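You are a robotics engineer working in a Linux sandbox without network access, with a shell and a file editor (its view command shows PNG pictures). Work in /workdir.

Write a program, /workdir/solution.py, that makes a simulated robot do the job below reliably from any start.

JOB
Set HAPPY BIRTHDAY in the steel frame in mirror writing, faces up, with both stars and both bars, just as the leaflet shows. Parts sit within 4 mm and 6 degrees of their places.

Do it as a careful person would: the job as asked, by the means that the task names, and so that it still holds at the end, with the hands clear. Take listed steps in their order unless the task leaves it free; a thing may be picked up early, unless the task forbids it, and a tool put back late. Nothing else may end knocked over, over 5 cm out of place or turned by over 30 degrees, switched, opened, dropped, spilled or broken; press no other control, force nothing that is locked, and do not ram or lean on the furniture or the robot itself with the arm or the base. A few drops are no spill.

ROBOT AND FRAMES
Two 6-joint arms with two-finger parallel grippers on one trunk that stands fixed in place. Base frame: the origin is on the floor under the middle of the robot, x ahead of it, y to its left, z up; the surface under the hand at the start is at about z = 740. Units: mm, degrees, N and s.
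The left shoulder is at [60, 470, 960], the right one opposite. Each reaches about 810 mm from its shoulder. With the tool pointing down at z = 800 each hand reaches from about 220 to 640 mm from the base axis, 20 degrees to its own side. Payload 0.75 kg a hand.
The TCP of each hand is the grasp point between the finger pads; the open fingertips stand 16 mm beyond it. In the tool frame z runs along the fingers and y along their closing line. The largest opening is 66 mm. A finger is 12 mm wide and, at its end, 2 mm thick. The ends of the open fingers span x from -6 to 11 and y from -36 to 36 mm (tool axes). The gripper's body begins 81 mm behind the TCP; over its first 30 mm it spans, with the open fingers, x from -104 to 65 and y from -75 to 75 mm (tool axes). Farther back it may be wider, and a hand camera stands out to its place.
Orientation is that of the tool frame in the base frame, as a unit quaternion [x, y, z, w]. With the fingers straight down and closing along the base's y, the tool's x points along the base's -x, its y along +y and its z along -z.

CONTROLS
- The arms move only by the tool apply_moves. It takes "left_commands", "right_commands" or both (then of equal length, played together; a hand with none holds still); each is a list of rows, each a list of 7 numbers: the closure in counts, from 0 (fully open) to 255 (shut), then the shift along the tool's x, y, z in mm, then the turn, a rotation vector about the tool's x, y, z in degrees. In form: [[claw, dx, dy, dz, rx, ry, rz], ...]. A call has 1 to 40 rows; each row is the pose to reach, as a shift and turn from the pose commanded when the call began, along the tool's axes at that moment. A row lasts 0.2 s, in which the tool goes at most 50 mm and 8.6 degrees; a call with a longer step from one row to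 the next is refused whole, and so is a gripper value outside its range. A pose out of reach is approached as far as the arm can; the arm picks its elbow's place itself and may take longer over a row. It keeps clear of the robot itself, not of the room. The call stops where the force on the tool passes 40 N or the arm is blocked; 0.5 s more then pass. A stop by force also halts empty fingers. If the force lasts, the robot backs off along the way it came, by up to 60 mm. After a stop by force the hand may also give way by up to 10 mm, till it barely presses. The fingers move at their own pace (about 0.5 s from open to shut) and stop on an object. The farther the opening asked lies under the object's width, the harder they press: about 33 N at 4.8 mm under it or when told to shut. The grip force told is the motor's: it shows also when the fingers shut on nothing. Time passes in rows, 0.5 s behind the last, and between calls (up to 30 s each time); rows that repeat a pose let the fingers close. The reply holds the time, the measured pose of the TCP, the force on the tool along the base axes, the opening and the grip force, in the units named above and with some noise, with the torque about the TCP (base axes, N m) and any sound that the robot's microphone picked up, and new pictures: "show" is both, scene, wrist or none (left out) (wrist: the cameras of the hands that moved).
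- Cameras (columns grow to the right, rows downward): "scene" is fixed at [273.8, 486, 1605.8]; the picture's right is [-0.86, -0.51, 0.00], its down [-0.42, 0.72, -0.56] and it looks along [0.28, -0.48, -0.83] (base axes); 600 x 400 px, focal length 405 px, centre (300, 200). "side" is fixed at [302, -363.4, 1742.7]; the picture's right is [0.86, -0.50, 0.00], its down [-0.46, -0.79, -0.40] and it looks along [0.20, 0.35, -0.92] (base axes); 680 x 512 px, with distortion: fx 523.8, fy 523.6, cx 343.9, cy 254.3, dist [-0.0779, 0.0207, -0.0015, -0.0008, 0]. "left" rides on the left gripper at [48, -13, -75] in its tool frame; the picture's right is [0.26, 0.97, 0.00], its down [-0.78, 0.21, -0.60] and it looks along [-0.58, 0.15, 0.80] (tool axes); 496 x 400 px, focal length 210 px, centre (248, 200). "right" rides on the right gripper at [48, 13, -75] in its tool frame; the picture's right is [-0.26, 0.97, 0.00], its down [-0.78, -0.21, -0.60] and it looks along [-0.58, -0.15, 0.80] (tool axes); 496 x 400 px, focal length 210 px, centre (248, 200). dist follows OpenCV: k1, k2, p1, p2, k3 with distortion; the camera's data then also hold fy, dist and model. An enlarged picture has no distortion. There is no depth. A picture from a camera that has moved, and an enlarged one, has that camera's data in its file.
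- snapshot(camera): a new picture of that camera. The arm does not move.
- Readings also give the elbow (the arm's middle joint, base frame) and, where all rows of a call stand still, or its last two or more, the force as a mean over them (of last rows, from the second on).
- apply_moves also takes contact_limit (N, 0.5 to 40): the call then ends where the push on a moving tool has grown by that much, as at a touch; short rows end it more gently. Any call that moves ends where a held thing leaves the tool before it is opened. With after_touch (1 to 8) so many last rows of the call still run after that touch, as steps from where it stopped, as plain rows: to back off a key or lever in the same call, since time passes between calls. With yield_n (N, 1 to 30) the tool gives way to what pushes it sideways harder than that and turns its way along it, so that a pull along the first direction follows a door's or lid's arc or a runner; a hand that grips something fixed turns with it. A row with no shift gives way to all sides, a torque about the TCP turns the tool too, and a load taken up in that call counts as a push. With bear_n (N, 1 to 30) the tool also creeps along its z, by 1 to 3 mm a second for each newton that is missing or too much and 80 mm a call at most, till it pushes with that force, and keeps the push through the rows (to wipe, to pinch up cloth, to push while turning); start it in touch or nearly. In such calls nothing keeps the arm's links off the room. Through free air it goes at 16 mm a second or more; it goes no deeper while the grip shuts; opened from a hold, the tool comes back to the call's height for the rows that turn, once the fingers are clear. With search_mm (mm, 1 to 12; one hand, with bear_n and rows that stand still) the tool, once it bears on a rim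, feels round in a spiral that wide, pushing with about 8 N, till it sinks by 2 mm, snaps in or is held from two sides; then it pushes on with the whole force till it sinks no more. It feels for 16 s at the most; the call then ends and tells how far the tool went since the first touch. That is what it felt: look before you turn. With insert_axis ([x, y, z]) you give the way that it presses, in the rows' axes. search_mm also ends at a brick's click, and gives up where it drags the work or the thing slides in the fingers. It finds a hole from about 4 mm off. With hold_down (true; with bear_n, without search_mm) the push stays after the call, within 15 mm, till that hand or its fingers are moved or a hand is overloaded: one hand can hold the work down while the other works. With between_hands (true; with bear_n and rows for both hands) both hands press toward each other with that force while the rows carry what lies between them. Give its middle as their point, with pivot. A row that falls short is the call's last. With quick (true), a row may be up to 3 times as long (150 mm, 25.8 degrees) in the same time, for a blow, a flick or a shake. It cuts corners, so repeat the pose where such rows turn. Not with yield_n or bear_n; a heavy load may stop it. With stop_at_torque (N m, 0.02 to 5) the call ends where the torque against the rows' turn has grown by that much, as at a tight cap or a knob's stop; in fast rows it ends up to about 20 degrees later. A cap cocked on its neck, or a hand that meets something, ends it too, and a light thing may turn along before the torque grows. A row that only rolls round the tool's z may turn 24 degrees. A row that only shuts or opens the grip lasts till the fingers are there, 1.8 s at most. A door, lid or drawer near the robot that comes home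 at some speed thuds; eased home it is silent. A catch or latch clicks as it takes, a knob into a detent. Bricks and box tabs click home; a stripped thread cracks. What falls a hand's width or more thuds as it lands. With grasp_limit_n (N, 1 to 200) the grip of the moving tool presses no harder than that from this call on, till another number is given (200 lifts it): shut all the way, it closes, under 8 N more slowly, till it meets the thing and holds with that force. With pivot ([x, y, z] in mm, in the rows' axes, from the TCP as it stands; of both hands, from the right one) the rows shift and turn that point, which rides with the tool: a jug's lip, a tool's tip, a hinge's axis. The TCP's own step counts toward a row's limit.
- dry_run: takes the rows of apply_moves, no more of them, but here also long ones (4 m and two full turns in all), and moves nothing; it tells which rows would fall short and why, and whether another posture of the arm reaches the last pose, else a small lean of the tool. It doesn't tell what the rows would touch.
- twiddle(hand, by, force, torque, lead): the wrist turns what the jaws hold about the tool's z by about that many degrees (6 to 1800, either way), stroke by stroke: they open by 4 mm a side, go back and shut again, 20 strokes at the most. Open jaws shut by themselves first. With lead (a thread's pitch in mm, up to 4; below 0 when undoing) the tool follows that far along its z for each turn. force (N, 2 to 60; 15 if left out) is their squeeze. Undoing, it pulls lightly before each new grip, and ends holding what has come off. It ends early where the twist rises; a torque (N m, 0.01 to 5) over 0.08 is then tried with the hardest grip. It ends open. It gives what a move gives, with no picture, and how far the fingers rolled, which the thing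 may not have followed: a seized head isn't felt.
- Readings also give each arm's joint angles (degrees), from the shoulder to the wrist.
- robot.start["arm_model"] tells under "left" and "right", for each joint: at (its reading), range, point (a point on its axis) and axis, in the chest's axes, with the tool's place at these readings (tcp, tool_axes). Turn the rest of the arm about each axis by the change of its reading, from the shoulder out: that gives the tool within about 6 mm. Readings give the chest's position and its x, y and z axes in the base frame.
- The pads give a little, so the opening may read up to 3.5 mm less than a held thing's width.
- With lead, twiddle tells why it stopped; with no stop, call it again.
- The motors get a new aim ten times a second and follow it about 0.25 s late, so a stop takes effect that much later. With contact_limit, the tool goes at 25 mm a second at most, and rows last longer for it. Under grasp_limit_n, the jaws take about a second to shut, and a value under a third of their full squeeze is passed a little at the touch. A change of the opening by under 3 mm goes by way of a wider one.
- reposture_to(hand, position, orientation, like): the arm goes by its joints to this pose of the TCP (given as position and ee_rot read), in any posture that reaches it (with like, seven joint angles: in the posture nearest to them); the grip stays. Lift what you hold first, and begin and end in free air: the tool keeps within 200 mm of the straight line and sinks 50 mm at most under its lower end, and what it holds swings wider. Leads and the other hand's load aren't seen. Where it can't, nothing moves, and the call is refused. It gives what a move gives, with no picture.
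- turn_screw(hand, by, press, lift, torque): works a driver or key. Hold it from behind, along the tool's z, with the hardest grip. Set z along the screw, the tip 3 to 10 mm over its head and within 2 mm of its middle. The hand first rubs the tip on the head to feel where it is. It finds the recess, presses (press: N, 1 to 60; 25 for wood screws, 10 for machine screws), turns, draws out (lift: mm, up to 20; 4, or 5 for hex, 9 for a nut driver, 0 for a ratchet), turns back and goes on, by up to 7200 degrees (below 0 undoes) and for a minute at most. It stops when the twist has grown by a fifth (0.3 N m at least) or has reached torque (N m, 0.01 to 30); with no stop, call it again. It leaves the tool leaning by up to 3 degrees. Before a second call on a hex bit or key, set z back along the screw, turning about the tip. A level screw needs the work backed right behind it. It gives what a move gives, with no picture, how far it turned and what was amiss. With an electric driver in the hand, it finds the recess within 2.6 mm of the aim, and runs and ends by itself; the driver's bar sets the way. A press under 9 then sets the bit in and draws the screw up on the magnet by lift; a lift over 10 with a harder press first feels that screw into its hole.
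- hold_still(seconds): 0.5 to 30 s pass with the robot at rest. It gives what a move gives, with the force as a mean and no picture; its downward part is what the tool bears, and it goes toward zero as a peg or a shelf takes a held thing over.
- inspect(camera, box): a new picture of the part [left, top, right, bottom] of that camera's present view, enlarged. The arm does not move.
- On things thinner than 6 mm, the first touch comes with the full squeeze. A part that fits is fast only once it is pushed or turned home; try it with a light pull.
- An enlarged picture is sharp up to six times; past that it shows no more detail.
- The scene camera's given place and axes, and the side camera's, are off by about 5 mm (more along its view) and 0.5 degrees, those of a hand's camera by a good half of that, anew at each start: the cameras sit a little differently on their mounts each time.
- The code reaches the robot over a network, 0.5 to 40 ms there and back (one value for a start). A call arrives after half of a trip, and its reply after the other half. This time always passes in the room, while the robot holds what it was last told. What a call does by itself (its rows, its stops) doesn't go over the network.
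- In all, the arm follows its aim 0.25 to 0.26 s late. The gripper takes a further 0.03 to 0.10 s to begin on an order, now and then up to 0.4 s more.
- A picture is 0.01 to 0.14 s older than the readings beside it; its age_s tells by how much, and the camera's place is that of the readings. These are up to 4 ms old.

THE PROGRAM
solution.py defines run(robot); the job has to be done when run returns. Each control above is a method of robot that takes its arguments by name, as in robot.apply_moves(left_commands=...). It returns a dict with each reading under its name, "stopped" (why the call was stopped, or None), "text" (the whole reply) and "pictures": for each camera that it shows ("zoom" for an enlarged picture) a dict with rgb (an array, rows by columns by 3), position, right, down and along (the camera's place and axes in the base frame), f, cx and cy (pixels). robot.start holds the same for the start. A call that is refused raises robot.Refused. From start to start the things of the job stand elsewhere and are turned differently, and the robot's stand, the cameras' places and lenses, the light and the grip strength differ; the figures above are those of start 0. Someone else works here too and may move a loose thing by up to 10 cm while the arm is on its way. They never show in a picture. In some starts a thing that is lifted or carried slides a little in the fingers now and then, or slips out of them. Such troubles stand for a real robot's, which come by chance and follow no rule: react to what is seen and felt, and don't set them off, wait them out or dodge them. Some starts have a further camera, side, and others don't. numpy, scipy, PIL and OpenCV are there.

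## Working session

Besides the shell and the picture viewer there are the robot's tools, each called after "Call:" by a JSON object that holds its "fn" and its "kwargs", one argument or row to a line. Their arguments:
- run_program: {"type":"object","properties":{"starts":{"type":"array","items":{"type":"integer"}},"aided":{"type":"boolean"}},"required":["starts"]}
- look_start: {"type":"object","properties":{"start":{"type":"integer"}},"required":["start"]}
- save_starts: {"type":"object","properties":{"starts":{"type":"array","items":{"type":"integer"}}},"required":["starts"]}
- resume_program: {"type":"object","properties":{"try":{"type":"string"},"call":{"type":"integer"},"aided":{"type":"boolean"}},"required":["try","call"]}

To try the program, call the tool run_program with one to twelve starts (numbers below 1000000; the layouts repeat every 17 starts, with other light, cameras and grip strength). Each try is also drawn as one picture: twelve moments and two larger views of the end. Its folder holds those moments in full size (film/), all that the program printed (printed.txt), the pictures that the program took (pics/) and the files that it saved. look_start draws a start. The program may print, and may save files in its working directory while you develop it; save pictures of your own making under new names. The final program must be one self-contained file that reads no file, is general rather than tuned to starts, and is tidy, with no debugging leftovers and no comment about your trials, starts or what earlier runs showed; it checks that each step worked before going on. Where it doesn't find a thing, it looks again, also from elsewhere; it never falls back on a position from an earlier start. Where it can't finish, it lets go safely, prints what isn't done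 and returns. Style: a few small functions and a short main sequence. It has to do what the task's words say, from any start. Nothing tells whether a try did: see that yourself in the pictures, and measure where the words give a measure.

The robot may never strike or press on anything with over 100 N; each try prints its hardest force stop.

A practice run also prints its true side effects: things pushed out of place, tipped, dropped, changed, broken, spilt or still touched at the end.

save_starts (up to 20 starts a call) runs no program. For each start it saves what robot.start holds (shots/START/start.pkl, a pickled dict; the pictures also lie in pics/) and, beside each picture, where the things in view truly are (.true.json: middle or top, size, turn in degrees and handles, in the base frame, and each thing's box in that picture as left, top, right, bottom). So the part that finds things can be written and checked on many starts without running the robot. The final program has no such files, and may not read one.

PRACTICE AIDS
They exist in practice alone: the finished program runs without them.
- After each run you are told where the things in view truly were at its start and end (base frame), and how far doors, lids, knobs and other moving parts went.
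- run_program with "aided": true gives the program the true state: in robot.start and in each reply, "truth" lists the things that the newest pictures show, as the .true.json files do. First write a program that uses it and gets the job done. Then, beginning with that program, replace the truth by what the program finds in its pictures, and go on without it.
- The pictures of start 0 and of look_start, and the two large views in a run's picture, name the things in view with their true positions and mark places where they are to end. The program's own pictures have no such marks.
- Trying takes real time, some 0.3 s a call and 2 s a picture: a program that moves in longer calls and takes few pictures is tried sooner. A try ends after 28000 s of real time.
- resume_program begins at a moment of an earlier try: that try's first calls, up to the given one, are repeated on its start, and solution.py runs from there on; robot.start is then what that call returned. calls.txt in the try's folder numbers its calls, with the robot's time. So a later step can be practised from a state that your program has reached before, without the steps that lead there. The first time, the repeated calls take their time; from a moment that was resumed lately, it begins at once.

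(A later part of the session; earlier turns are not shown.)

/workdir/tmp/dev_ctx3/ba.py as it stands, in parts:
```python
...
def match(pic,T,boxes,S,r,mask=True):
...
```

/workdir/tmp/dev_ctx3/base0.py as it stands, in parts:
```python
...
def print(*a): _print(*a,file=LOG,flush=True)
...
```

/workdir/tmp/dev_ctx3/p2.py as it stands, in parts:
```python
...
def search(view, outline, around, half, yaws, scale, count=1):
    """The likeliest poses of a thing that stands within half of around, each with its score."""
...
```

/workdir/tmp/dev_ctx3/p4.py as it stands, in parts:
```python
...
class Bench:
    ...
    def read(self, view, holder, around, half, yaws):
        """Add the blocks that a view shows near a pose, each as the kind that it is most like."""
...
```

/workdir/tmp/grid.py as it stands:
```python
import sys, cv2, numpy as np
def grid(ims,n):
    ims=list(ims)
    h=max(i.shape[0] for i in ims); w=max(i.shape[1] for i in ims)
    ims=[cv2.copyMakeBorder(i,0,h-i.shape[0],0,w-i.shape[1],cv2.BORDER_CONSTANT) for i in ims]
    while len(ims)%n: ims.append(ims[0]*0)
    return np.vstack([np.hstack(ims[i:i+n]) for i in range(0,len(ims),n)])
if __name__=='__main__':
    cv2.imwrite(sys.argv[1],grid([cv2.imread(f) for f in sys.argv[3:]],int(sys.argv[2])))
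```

```bash
cd /workdir && grep -n -A14 -m3 -B6 'MISSING Y' runs/019_start17/log.txt | grep -v ' miss ' | sed 's/  */ /g' | cut -c1-170 | head -80
```

```text
936- measure Y [ 0. -0. 0. 0. 0. -0.] 0.0 0.0
937- [ v060_Y ]
938- measure Y [ 0. -0. 0. 0. 0. -0.] 0.0 0.0
939- [ v061_Y ]
940- measure Y [-0. 0. 0. 0. 0. -0.] 0.0 0.0
941- [ v062_Y ]
942:MISSING Y [ 369.4 -210.13 740. 0. 0. -90.02]
943-TROUBLE the Y is not where it was
945- align right frame [ -5.69 -10.97 7.54 -0.72 -5.05 -0.34] 1.0
946- measure * [-0.12 -0.21 0. 0. 0. -0.13] 1.0 0.98
947- measure Y [-0.03 -0.27 -0. 0. 0. 0.07] 1.0 0.98
948- measure P [ 0.07 -0.21 0. 0. 0. 0.5 ] 1.0 0.98
949- measure P [ 0.08 -0.18 -0. 0. 0. -0.08] 1.0 0.97
950- measure A [ 0.07 -0.16 0. 0. 0. 0.03] 1.0 0.95
951- measure H [ 0.07 -0.13 0. 0. 0. -0.08] 1.0 0.94
952- measure * [ 0.09 -0.12 0. 0. 0. -0.08] 1.0 0.97
953- measure B [ 0.4 -0.06 0. 0. 0. 0.19] 0.79 0.71
954- measure I [ 0.07 -0.11 -0. 0. 0. -0.45] 1.0 0.88
955- measure R [ 0.11 -0.17 0. 0. 0. -0.26] 1.0 0.91
956- measure T [ 0.09 -0.12 0. 0. 0. 0.1 ] 1.0 0.96
--
978- measure Y [-1.02 0.74 -0.27 -0.04 -0.02 0.09] 0.0 0.12
979- [ v070_Y ]
980- measure Y [13.2 0.79 5.95 -1. 0.6 1.8 ] 0.22 0.38
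981- [ v071_Y ]
982- measure Y [ 1.1 -4.56 0.83 -1.05 -0.64 4.76] 0.27 0.41
983- [ v072_Y ]
984:MISSING Y [ 447.33 -172.22 740. 0. 0. -90.02]
985-TROUBLE the Y is not where it was
987- align right frame [ -5.6 -21.18 5.97 -2.44 -4.58 0.41] 0.57
988- [ v073_fram ]
989- align right frame [ -4.79 -14. 7.91 0.06 -4.84 -0.49] 1.0
990- measure * [ 0.68 0.22 -0. 0. 0. -0.11] 1.0 0.99
991- measure Y [ 0.8 0.21 0. 0. 0. -0.04] 1.0 0.99
992- measure P [0.83 0.18 0. 0. 0. 0.03] 1.0 0.97
993- measure P [ 0.77 0.15 -0. 0. 0. 0.03] 1.0 0.97
994- measure A [ 0.7 0.12 -0. 0. 0. -0.03] 1.0 0.94
995- measure H [ 0.57 0.11 -0. 0. 0. 0.04] 1.0 0.93
996- measure * [0.31 0.06 0. 0. 0. 0.17] 1.0 0.97
997- measure B [0.34 0.35 0. 0. 0. 0.09] 0.79 0.7
998- measure I [ 0.49 0.34 0. 0. 0. -0. ] 1.0 0.87
--
1012- measure Y [ 0. 0. 0. 0. 0. -0.] 0.0 0.16
1013- [ v076_Y ]
1014- measure Y [-1.2 -1.31 -0.44 1.13 0.7 -9.15] 0.17 0.41
1015- [ v077_Y ]
1016- measure Y [-0.52 -0.36 -0.08 -0.05 0.03 0.16] 0.06 0.22
1017- [ v078_Y ]
1018:MISSING Y [ 421.9 -203.46 740. 0. 0. -90.02]
1019-TROUBLE the Y is not where it was
1021- align right frame [ -5.73 -21.77 6.52 -2.07 -4.76 0.22] 0.58
1022- [ v079_fram ]
1023- align right frame [ -5.65 -13.24 8.38 -0.1 -5.25 -0.46] 1.0
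1024- measure * [-0.32 -0.18 0. 0. 0. 0.06] 1.0 0.98
1025- measure Y [-0.3 -0.14 0. 0. 0. 0.12] 1.0 0.98
1026- measure P [-0.24 -0.13 0. 0. 0. 0.15] 1.0 0.97
1027- measure P [-0.2 -0.12 0. 0. 0. 0.04] 1.0 0.96
1028- measure A [-0.15 -0.13 0. 0. 0. -0.02] 1.0 0.94
1029- measure H [-0.06 -0.1 0. 0. 0. 0.13] 1.0 0.93
1030- measure * [ 0.01 -0.05 0. 0. 0. -0.11] 1.0 0.97
1031- measure B [-0.07 -0.21 0. 0. 0. 0.23] 0.79 0.7
1032- measure I [-0.12 -0.17 -0. 0. 0. 0.19] 1.0 0.88
```

```bash
cd /workdir && sed -n '925,940p;958,983p;1003,1017p' runs/019_start17/log.txt | grep -v -e ' miss ' -e 'measure [^Y]' | sed 's/  */ /g' | cut -c1-150;  python3 tmp/grid.py tmp/g1.png 4 runs/019_start17/v059* runs/019_start17/v060* runs/019_start17/v06[3-9]* runs/019_start17/v07[0-1]*  runs/019_start17/v07[4-6]*
```

```text
 [ v057_review ]
REVIEW *(0.1 -0.3 0) Y(0.3 -0.2 -0) P(0.6 -0.0 -1) P(0.6 -0.0 0) A(0.6 -0.0 0) H(0.7 -0.1 0) *(1.5 -0.3 0) brown(0.6 -0.1 -0) B(-0.1 -6.2 0) I(-0.2 -9
 align right right case [-5.46 -1.38 4.86 -3.56 -3.23 0.68] 0.0
 [ v058_righ ]
 align right right case [-5.46 -1.38 4.86 -3.56 -3.23 0.68] 0.0
 [ v059_righ ]
 measure Y [ 0. -0. 0. 0. 0. -0.] 0.0 0.0
 [ v060_Y ]
 measure Y [ 0. -0. 0. 0. 0. -0.] 0.0 0.0
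 [ v061_Y ]
 measure Y [-0. 0. 0. 0. 0. -0.] 0.0 0.0
 [ v063_review ]
REVIEW *(0.0 -0.5 0) Y(0.2 -0.4 -0) P(0.7 -0.2 -0) P(0.6 -0.2 0) A(0.6 -0.2 0) H(0.8 -0.3 -0) *(1.6 -0.4 -0) brown(0.6 -0.1 -0) B(0.3 -6.2 1) I(-0.1 -
 align right right case [-5.46 -1.38 4.86 -3.56 -3.23 0.68] 0.0
 [ v064_righ ]
 align right right case [-5.46 -1.38 4.86 -3.56 -3.23 0.68] 0.0
 [ v065_righ ]
 [ v066_seek ]
 align right right case [-5.43 4.4 5.86 -2.16 -3.39 0.53] 0.46
 [ v067_righ ]
 align right right case [ 5.85 7.68 8.83 -1.86 -5.39 0.05] 0.99
 [ v068_seek ]
 read Y [149.69 112.5 -10. 0. 0. 2.92]
 align right frame [-12.63 -9.25 8.64 -0.35 -4.49 0.33] 0.22
 [ v069_fram ]
 align right frame [-12.97 -20.26 6.89 -2.49 -3.11 0.76] 0.99
 measure Y [-1.02 0.74 -0.27 -0.04 -0.02 0.09] 0.0 0.12
 [ v070_Y ]
 measure Y [13.2 0.79 5.95 -1. 0.6 1.8 ] 0.22 0.38
 [ v071_Y ]
 measure Y [ 1.1 -4.56 0.83 -1.05 -0.64 4.76] 0.27 0.41
 [ v072_Y ]
 [ v074_review ]
REVIEW *(0.7 -0.3 0) Y(1.0 -0.2 -0) P(1.5 -0.1 -0) P(1.4 -0.1 0) A(1.3 -0.1 0) H(1.3 -0.1 -0) *(1.9 -0.3 0) brown(0.6 -0.1 -0) B(0.7 -5.9 1) I(0.3 -9.
 align right frame [-11.02 -20.48 6.2 -1.86 -3.93 -0.36] 0.98
 [ v075_seek ]
 read Y [-153.61 -134.96 -8. 0. 0. -3.68]
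 align right right case [ 7.68 10.44 8.67 -1.34 -5.43 0.75] 1.0
 measure Y [ 0. 0. 0. 0. 0. -0.] 0.0 0.16
 [ v076_Y ]
 measure Y [-1.2 -1.31 -0.44 1.13 0.7 -9.15] 0.17 0.41
 [ v077_Y ]
 measure Y [-0.52 -0.36 -0.08 -0.05 0.03 0.16] 0.06 0.22
 [ v078_Y ]
```

View /workdir/tmp/g1.png

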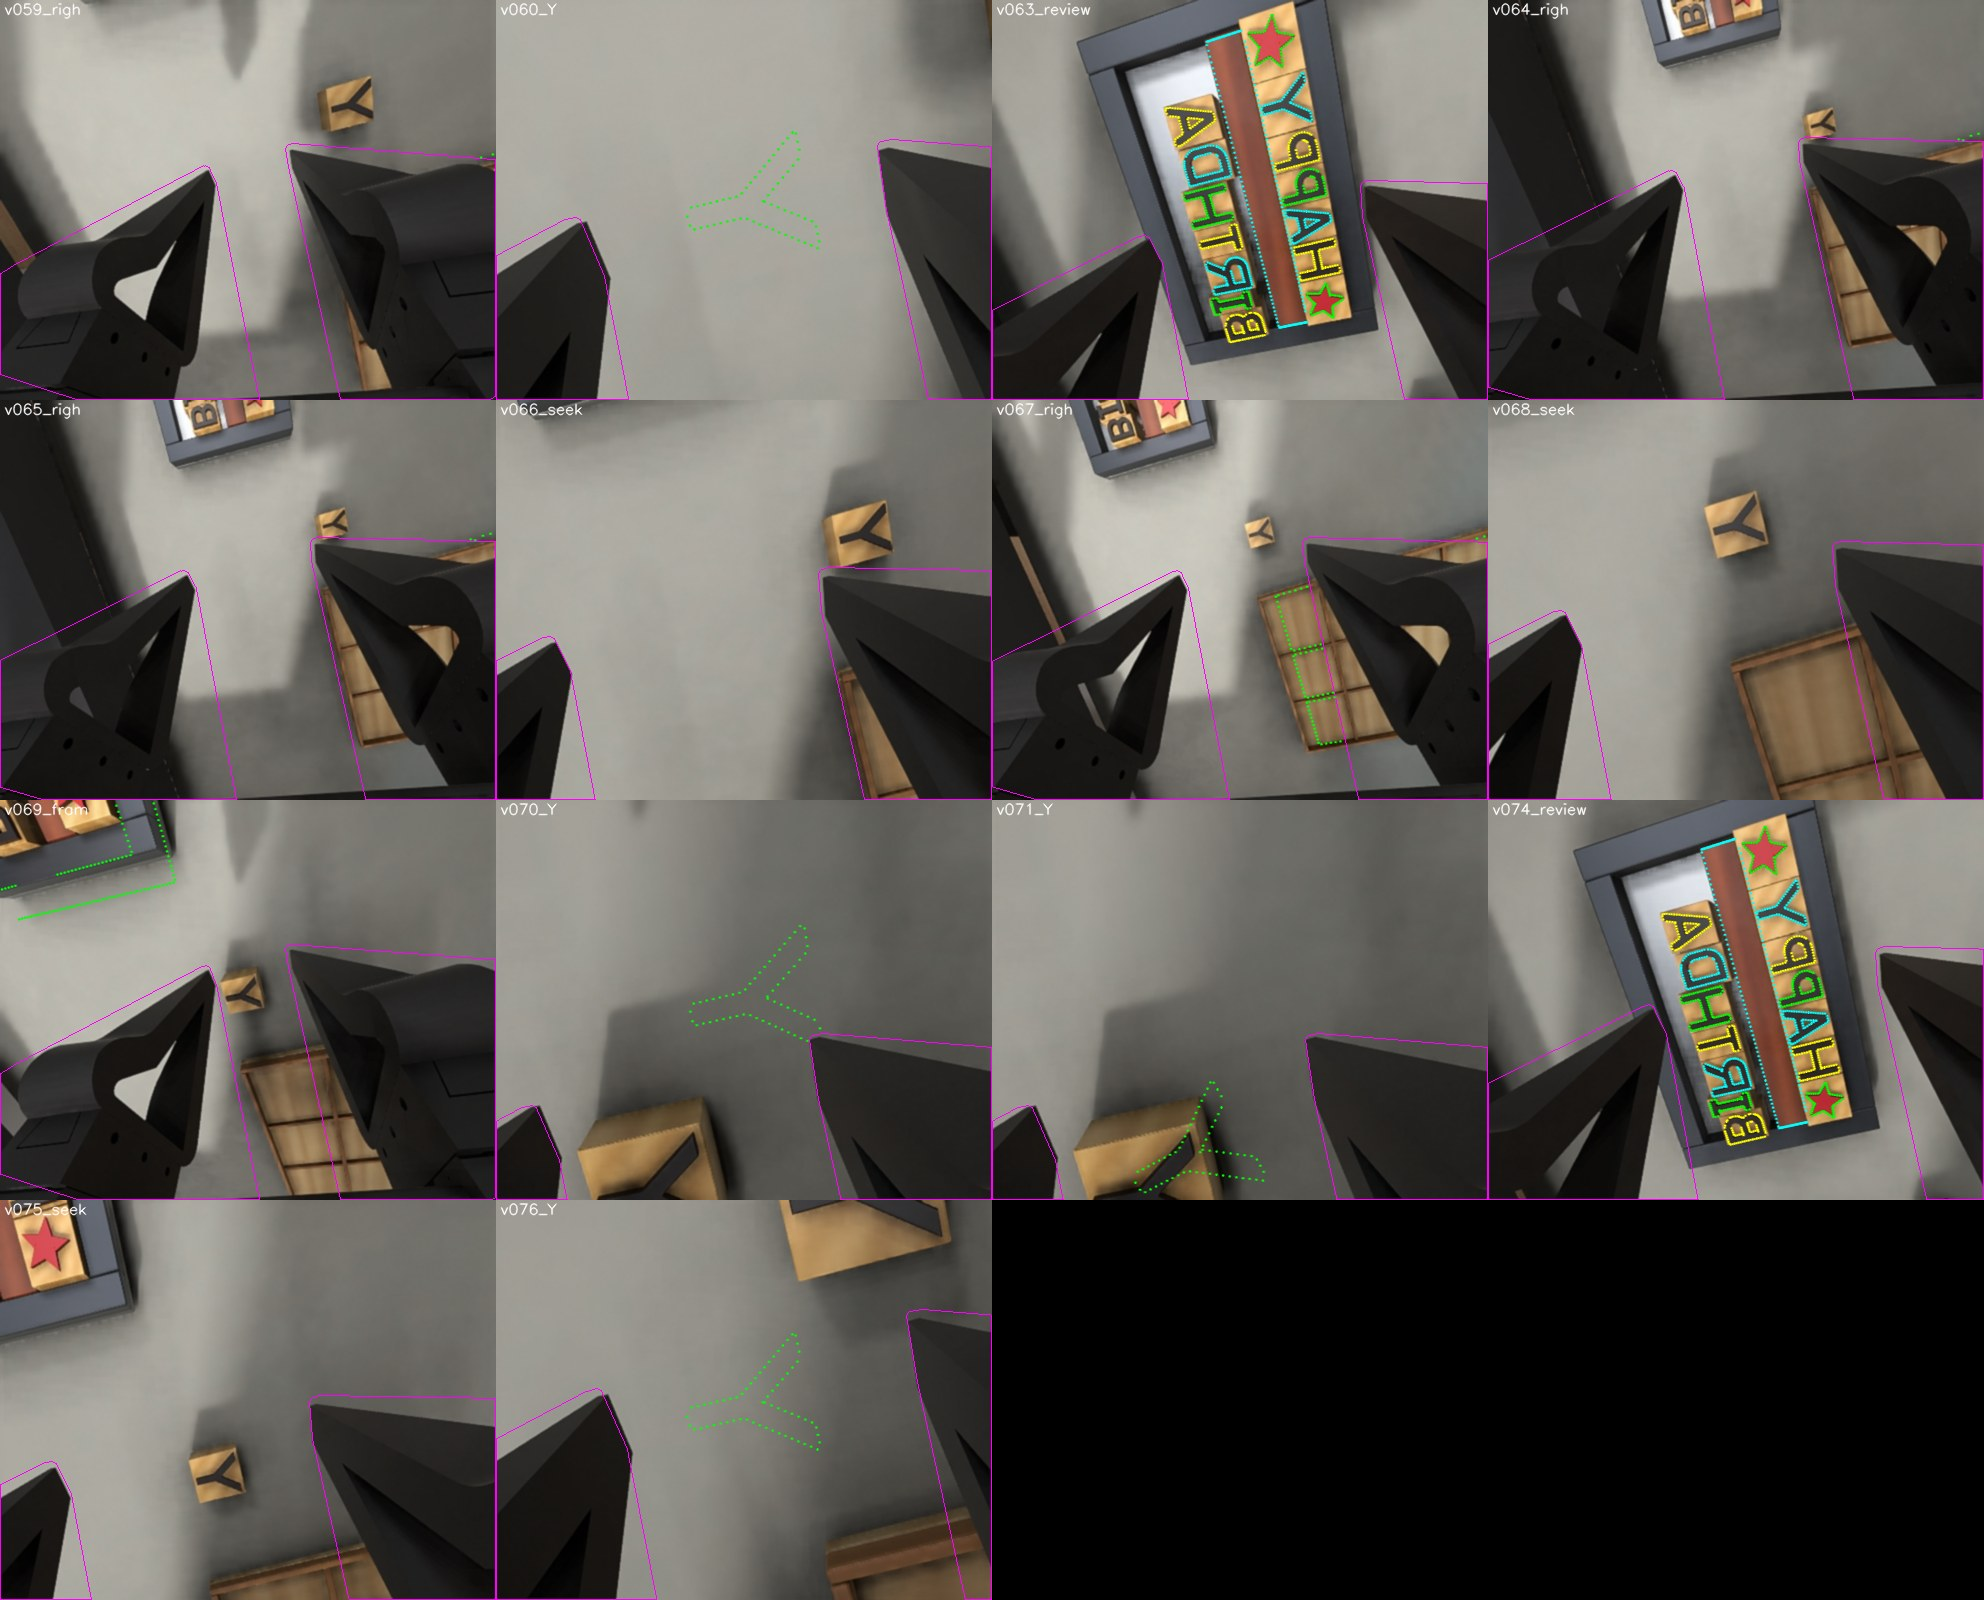

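```bash
cd /workdir && awk '/gripped Y/{n++} n==3' runs/019_start15/log.txt | head -32 | grep -v ' miss ' | sed 's/  */ /g' | cut -c1-150; for s in 6 18 17; do awk '/gripped Y/{n++} n==2' runs/019_start$s/log.txt | head -8 | sed 's/  */ /g' | cut -c1-150; done
```

```text
gripped Y 24.2 [ 0. 0. 0.71 -0. 0.08 0. ] t 708.9
 measure Y [ 0.12 0.4 1.37 -0.42 1.16 1.36] 0.94 0.91
 align left frame [ 0.87 -0.09 -0.97 -0.47 0.2 3.63] 0.64
 [ v066_fram ]
 align left frame [ 0.82 0.08 -1.19 -0.75 0.18 3.65] 0.65
 [ v067_fram ]
 align left frame [ 2.8 -2.77 -0.35 -0.05 -0.34 3.04] 0.93
 [ v068_fram ]
refound frame [318.98 -63.21 750. 0. 0. -98.01]
 measure Y [ 0.02 -0.12 0.5 -0.48 0.96 -0.04] 1.0 0.91
 align left frame [-2.5 2.04 -0.96 -0.34 -0.17 3.5 ] 0.68
 [ v069_fram ]
 align left frame [-2.62 1.98 -0.94 -0.35 -0.29 3.51] 0.76
 [ v070_fram ]
 align left frame [ 2.81 -1.83 -0.5 -0.02 -0.43 3.08] 0.95
 [ v071_fram ]
refound frame [319.18 -63.21 750. 0. 0. -98.04]
 measure Y [ 0.07 0.22 0.44 -0.48 0.72 -0.09] 1.0 0.91
 align left frame [-2.07 2.21 -1.25 -0.42 -0.11 3.55] 0.68
 [ v072_fram ]
 align left frame [-2.18 2.21 -1.28 -0.47 -0.16 3.61] 0.68
 [ v073_fram ]
TROUBLE the left hand does not see the frame
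 measure Y [-0.08 0.07 0. -0.42 0.54 0.08] 1.0 0.93
 align left left case [ 0.1 -0.51 -3.04 -0.65 0.4 0.18] 1.0
 [ v074_left ]
gripped Y 24.4 [ 1.32 0. -0.95 0. -0.17 0. ] t 521.5
 right miss [-3.23 -0.6 0.15 -0.29 0.09 0.36] dq [ 0.28 -0.23 0.34 -0.06 0.19 -0.05] way [ 1. 1. -1. -1. 1. 1.] t 525.5
 measure Y [-0.2 -0.5 1.04 0. -1.31 0.22] 0.88 0.91
 measure Y [-0.38 -0.48 2.34 -4.13 -5.51 -0.21] 1.0 0.89
 [ v049_Y ]
 align right frame [-1.22 -0.08 4.48 -0.33 4.16 -1.07] 0.8
 [ v050_fram ]
 align right frame [-1.64 0.52 4.18 -0.93 3.8 -1.04] 0.82
gripped Y 24.6 [ 0.98 0. -0.98 -0. -0.12 0. ] t 513.2
 right miss [-3.64 -0.16 -2.38 -0.36 0.25 0.6 ] dq [ 0.27 0.15 0.15 0.15 0.16 -0.39] way [ 1. 1. -1. -1. 1. 1.] t 517.2
 measure Y [-0.96 -0.36 1.17 0.13 -1.43 0.19] 0.8 0.92
 measure Y [-1.21 -0.29 2.57 -3.37 -5.73 -0.24] 1.0 0.92
 [ v047_Y ]
 align right frame [-0.03 -0.84 5.79 1.66 0.81 -0.29] 0.82
 [ v048_fram ]
 align right frame [ 0.23 -0.8 5.76 1.62 1.01 -0.31] 0.82
gripped Y 24.2 [-0.86 0. -0.83 0. 0.01 0. ] t 537.0
 right miss [ 4.76 -0.34 5.81 -0.16 -1.29 0.13] dq [-0.04 -0.35 -0.56 -1.31 0.33 0.28] way [ 1. 1. -1. -1. 1. 1.] t 541.4
 measure Y [-0.59 0.32 0.27 0.14 -1.18 -0.19] 1.0 0.93
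 align right frame [-1.26 -8.7 7.85 0.22 -5.22 -0.41] 0.93
 [ v044_fram ]
 hover Y [-73.23 -5.34 46.25 1.51 -0.24 0.06] F [ -6.5 -10.2 0.5] w 24.2
 right miss [ 3.09 -2.31 -1.26 -0.56 -0.48 -0.73] dq [-0.1 0.02 0.08 -0.93 -0.06 0.96] way [ 1. 1. 1. 1. -1. -1.] t 542.9
 right miss [ 0.72 -1.35 -0.41 -0.17 0.09 -0.26] dq [-0.11 -0.06 0.17 -0.05 0.05 0.18] way [ 1. 1. -1. 1. 1. -1.] t 544.1
```

```bash
cd /workdir && python3 tmp/grid.py tmp/g1.png 4 runs/019_start15/v066* runs/019_start15/v070* runs/019_start6/v049* runs/019_start6/v050* runs/019_start18/v047* runs/019_start18/v048* runs/019_start17/v044* runs/019_start15/v033*; grep -h 'align .* frame' runs/019_start*/log.txt runs/018_start*/log.txt | awk '{print $NF}' | sort -n | awk '{a[NR]=$1} END{print NR, a[int(NR*.02)+1],a[int(NR*.05)],a[int(NR*.1)],a[int(NR*.2)],a[int(NR*.5)]}'
```

```text
729 0.0 0.66 0.79 0.88 0.97
```

View /workdir/tmp/g1.png

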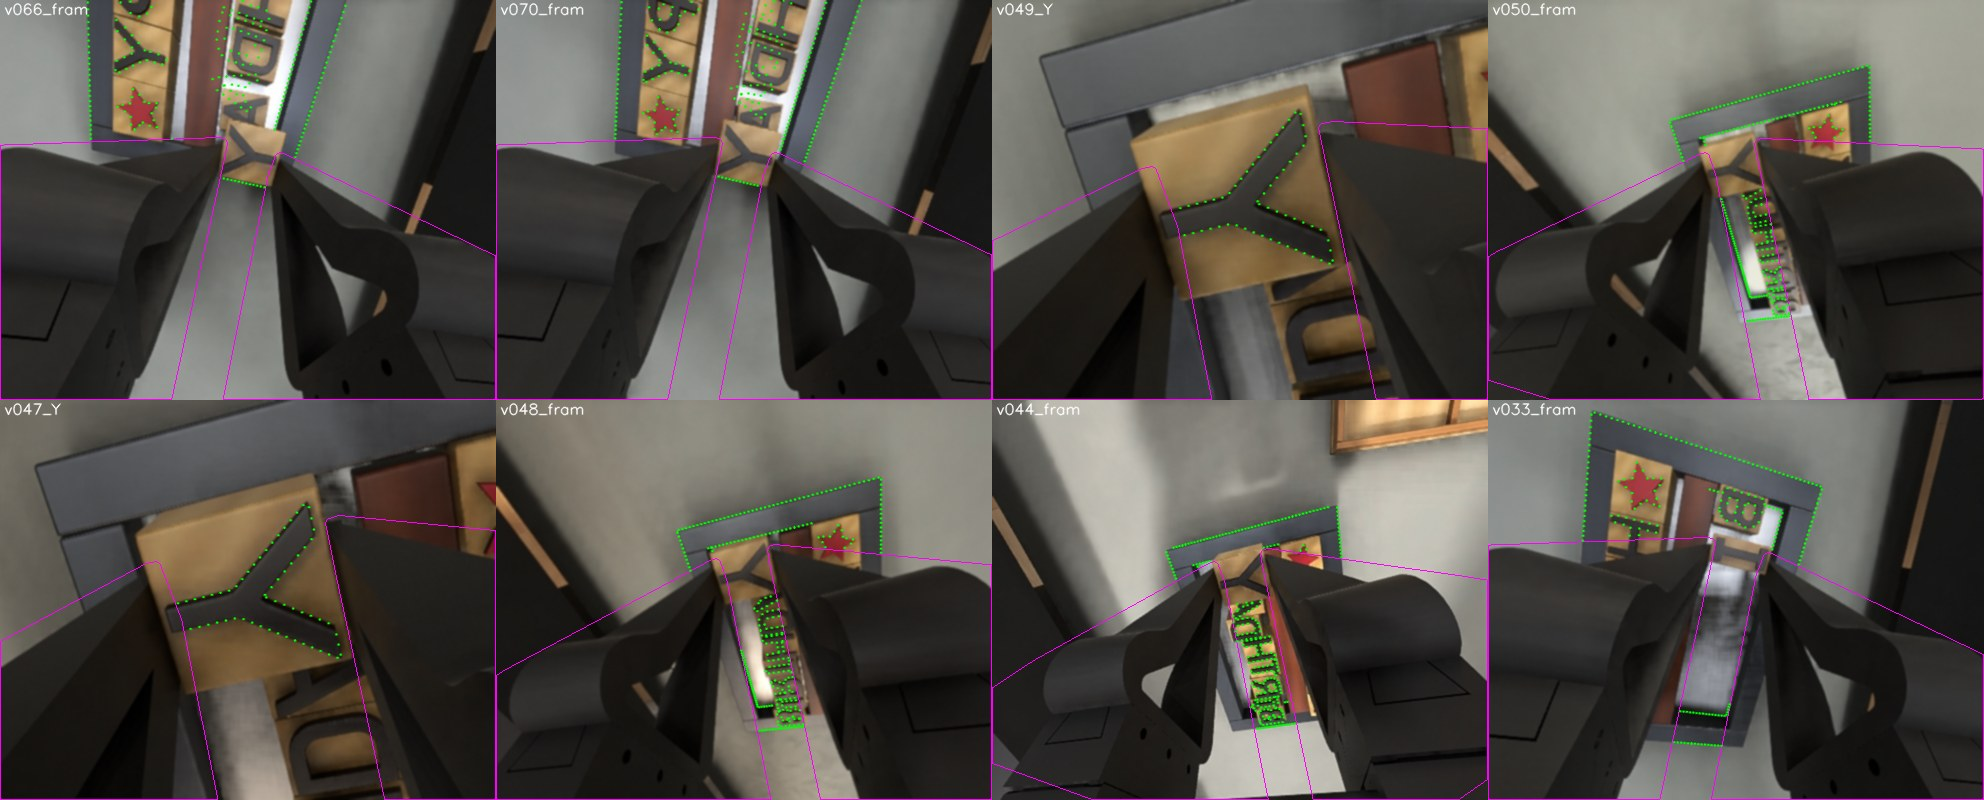

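```bash
cd /workdir && cat > tmp/m7.py <<'E'
import sys,re,collections,numpy as np
np.set_printoptions(precision=2,suppress=True,linewidth=200)
H=collections.defaultdict(list)
for f in sys.argv[1:]:
    L=open(f).read().split('\n'); cnt=collections.Counter()
    for i,l in enumerate(L):
        if l.startswith('TROUBLE') and 'go in' in l: break
        if l.startswith('gripped'):
            k=l.split()[1]; cnt[k]+=1; m=a=h=None
            for q in L[i+1:i+22]:
                if q.startswith('  measure') and m is None: 
                    r=re.match(r'\s*measure \S+ \[(.*)\] (\S+)',q); m=np.r_[np.array(r[1].split(),float),float(r[2])]
                if q.startswith('  align') and h is None: a=float(q.split()[-1])
                if q.strip().startswith('hover'): h=np.array(re.search(r'\[(.*?)\]',q)[1].split(),float); break
            if h is not None: H[k+str(cnt[k])].append(np.r_[m,a,h[2]])
for k,v in H.items():
    v=np.array(v); print(k.ljust(7),len(v),'mean',v[:,:6].mean(0),'sd',v[:,:6].std(0),'share min',v[:,6].min(),'align',np.sort(v[:,7])[:3],'z',v[:,8].min().round())
E
python3 tmp/m7.py runs/019_start*/log.txt runs/018_start*/log.txt
```

```text
*1      10 mean [-0.11 -0.39  0.09  0.2  -0.62  0.05] sd [0.57 0.28 0.29 0.09 0.24 0.29] share min 0.95 align [0.89 0.91 0.91] z 37.0
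Y1      10 mean [-0.63 -0.21  1.32 -0.04 -1.15  0.1 ] sd [0.39 0.22 0.38 0.17 0.2  0.16] share min 0.86 align [0.9  0.91 0.91] z 39.0
P1      10 mean [-0.22 -0.12  0.14  0.19 -0.62 -0.06] sd [0.29 0.25 1.   0.13 0.29 0.21] share min 0.94 align [0.92 0.93 0.94] z 39.0
P2      10 mean [-0.15 -0.18  0.35  0.17 -0.6   0.13] sd [0.45 0.33 0.39 0.09 0.22 0.24] share min 0.97 align [0.86 0.93 0.94] z 39.0
A1      10 mean [-0.1   0.13  0.89 -0.07  0.91 -0.03] sd [0.32 0.23 0.7  0.09 0.58 0.33] share min 0.94 align [0.94 0.97 0.97] z 36.0
H1      10 mean [ 0.08 -0.08 -0.53  0.04  0.81  0.07] sd [0.75 0.19 1.09 0.08 0.47 0.22] share min 0.95 align [0.94 0.95 0.97] z 29.0
*2      10 mean [-0.06 -0.33  0.04  0.16 -0.58  0.07] sd [0.5  0.29 0.25 0.09 0.23 0.22] share min 0.98 align [0.89 0.93 0.94] z 38.0
brown1  10 mean [-0.39 -0.23  0.57  0.07  0.14 -0.13] sd [0.5  0.31 1.   0.32 0.29 0.45] share min 1.0 align [0.95 0.99 0.99] z 34.0
B1      10 mean [-0.    0.34  0.16 -0.24  0.05  0.25] sd [0.44 0.31 0.48 0.14 0.34 0.5 ] share min 0.97 align [0.85 0.92 0.93] z 35.0
I1      10 mean [ 0.05  0.09  0.57 -0.27  0.45  0.01] sd [0.31 0.2  0.34 0.07 0.25 0.22] share min 0.94 align [0.89 0.94 0.95] z 28.0
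R1      8 mean [-0.36 -0.01 -0.07 -0.11 -0.88  0.04] sd [0.4  0.29 1.16 0.13 0.21 0.25] share min 0.99 align [0.95 0.95 0.96] z 41.0
T1      8 mean [ 0.1   0.06 -0.03  0.15 -0.39 -0.14] sd [0.33 0.35 0.39 0.07 0.24 0.26] share min 1.0 align [0.95 0.96 0.97] z 39.0
H2      8 mean [ 0.11 -0.04 -0.1   0.04  0.66  0.28] sd [0.31 0.19 0.43 0.11 0.24 0.31] share min 0.95 align [0.96 0.96 0.96] z 35.0
D1      8 mean [ 0.37  0.16 -0.01 -0.32 -0.24  0.16] sd [0.77 0.15 0.54 0.07 0.2  0.25] share min 0.91 align [0.94 0.94 0.96] z 36.0
A2      7 mean [ 0.17  0.11  1.19 -0.06  0.65  0.14] sd [0.55 0.13 0.41 0.04 0.56 0.33] share min 0.96 align [0.96 0.99 1.  ] z 39.0
Y2      7 mean [-0.46 -0.09  0.89 -0.02 -1.1  -0.05] sd [0.29 0.27 0.56 0.14 0.34 0.16] share min 0.8 align [0.82 0.91 0.92] z 40.0
blue1   5 mean [ 0.2  -0.87 -0.01 -0.8   0.39 -0.09] sd [0.76 0.79 0.48 0.16 0.14 0.27] share min 0.84 align [0.93 0.95 0.95] z 57.0
I2      1 mean [ 0.27 -0.22  0.15 -0.15 -0.99 -1.05] sd [0. 0. 0. 0. 0. 0.] share min 0.87 align [0.93] z 36.0
B2      1 mean [-0.28 -0.31  1.9   0.12 -0.39 -0.12] sd [0. 0. 0. 0. 0. 0.] share min 1.0 align [0.97] z 40.0
A3      1 mean [-0.48  0.35  0.4   0.    1.25  0.49] sd [0. 0. 0. 0. 0. 0.] share min 0.97 align [1.] z 46.0
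```

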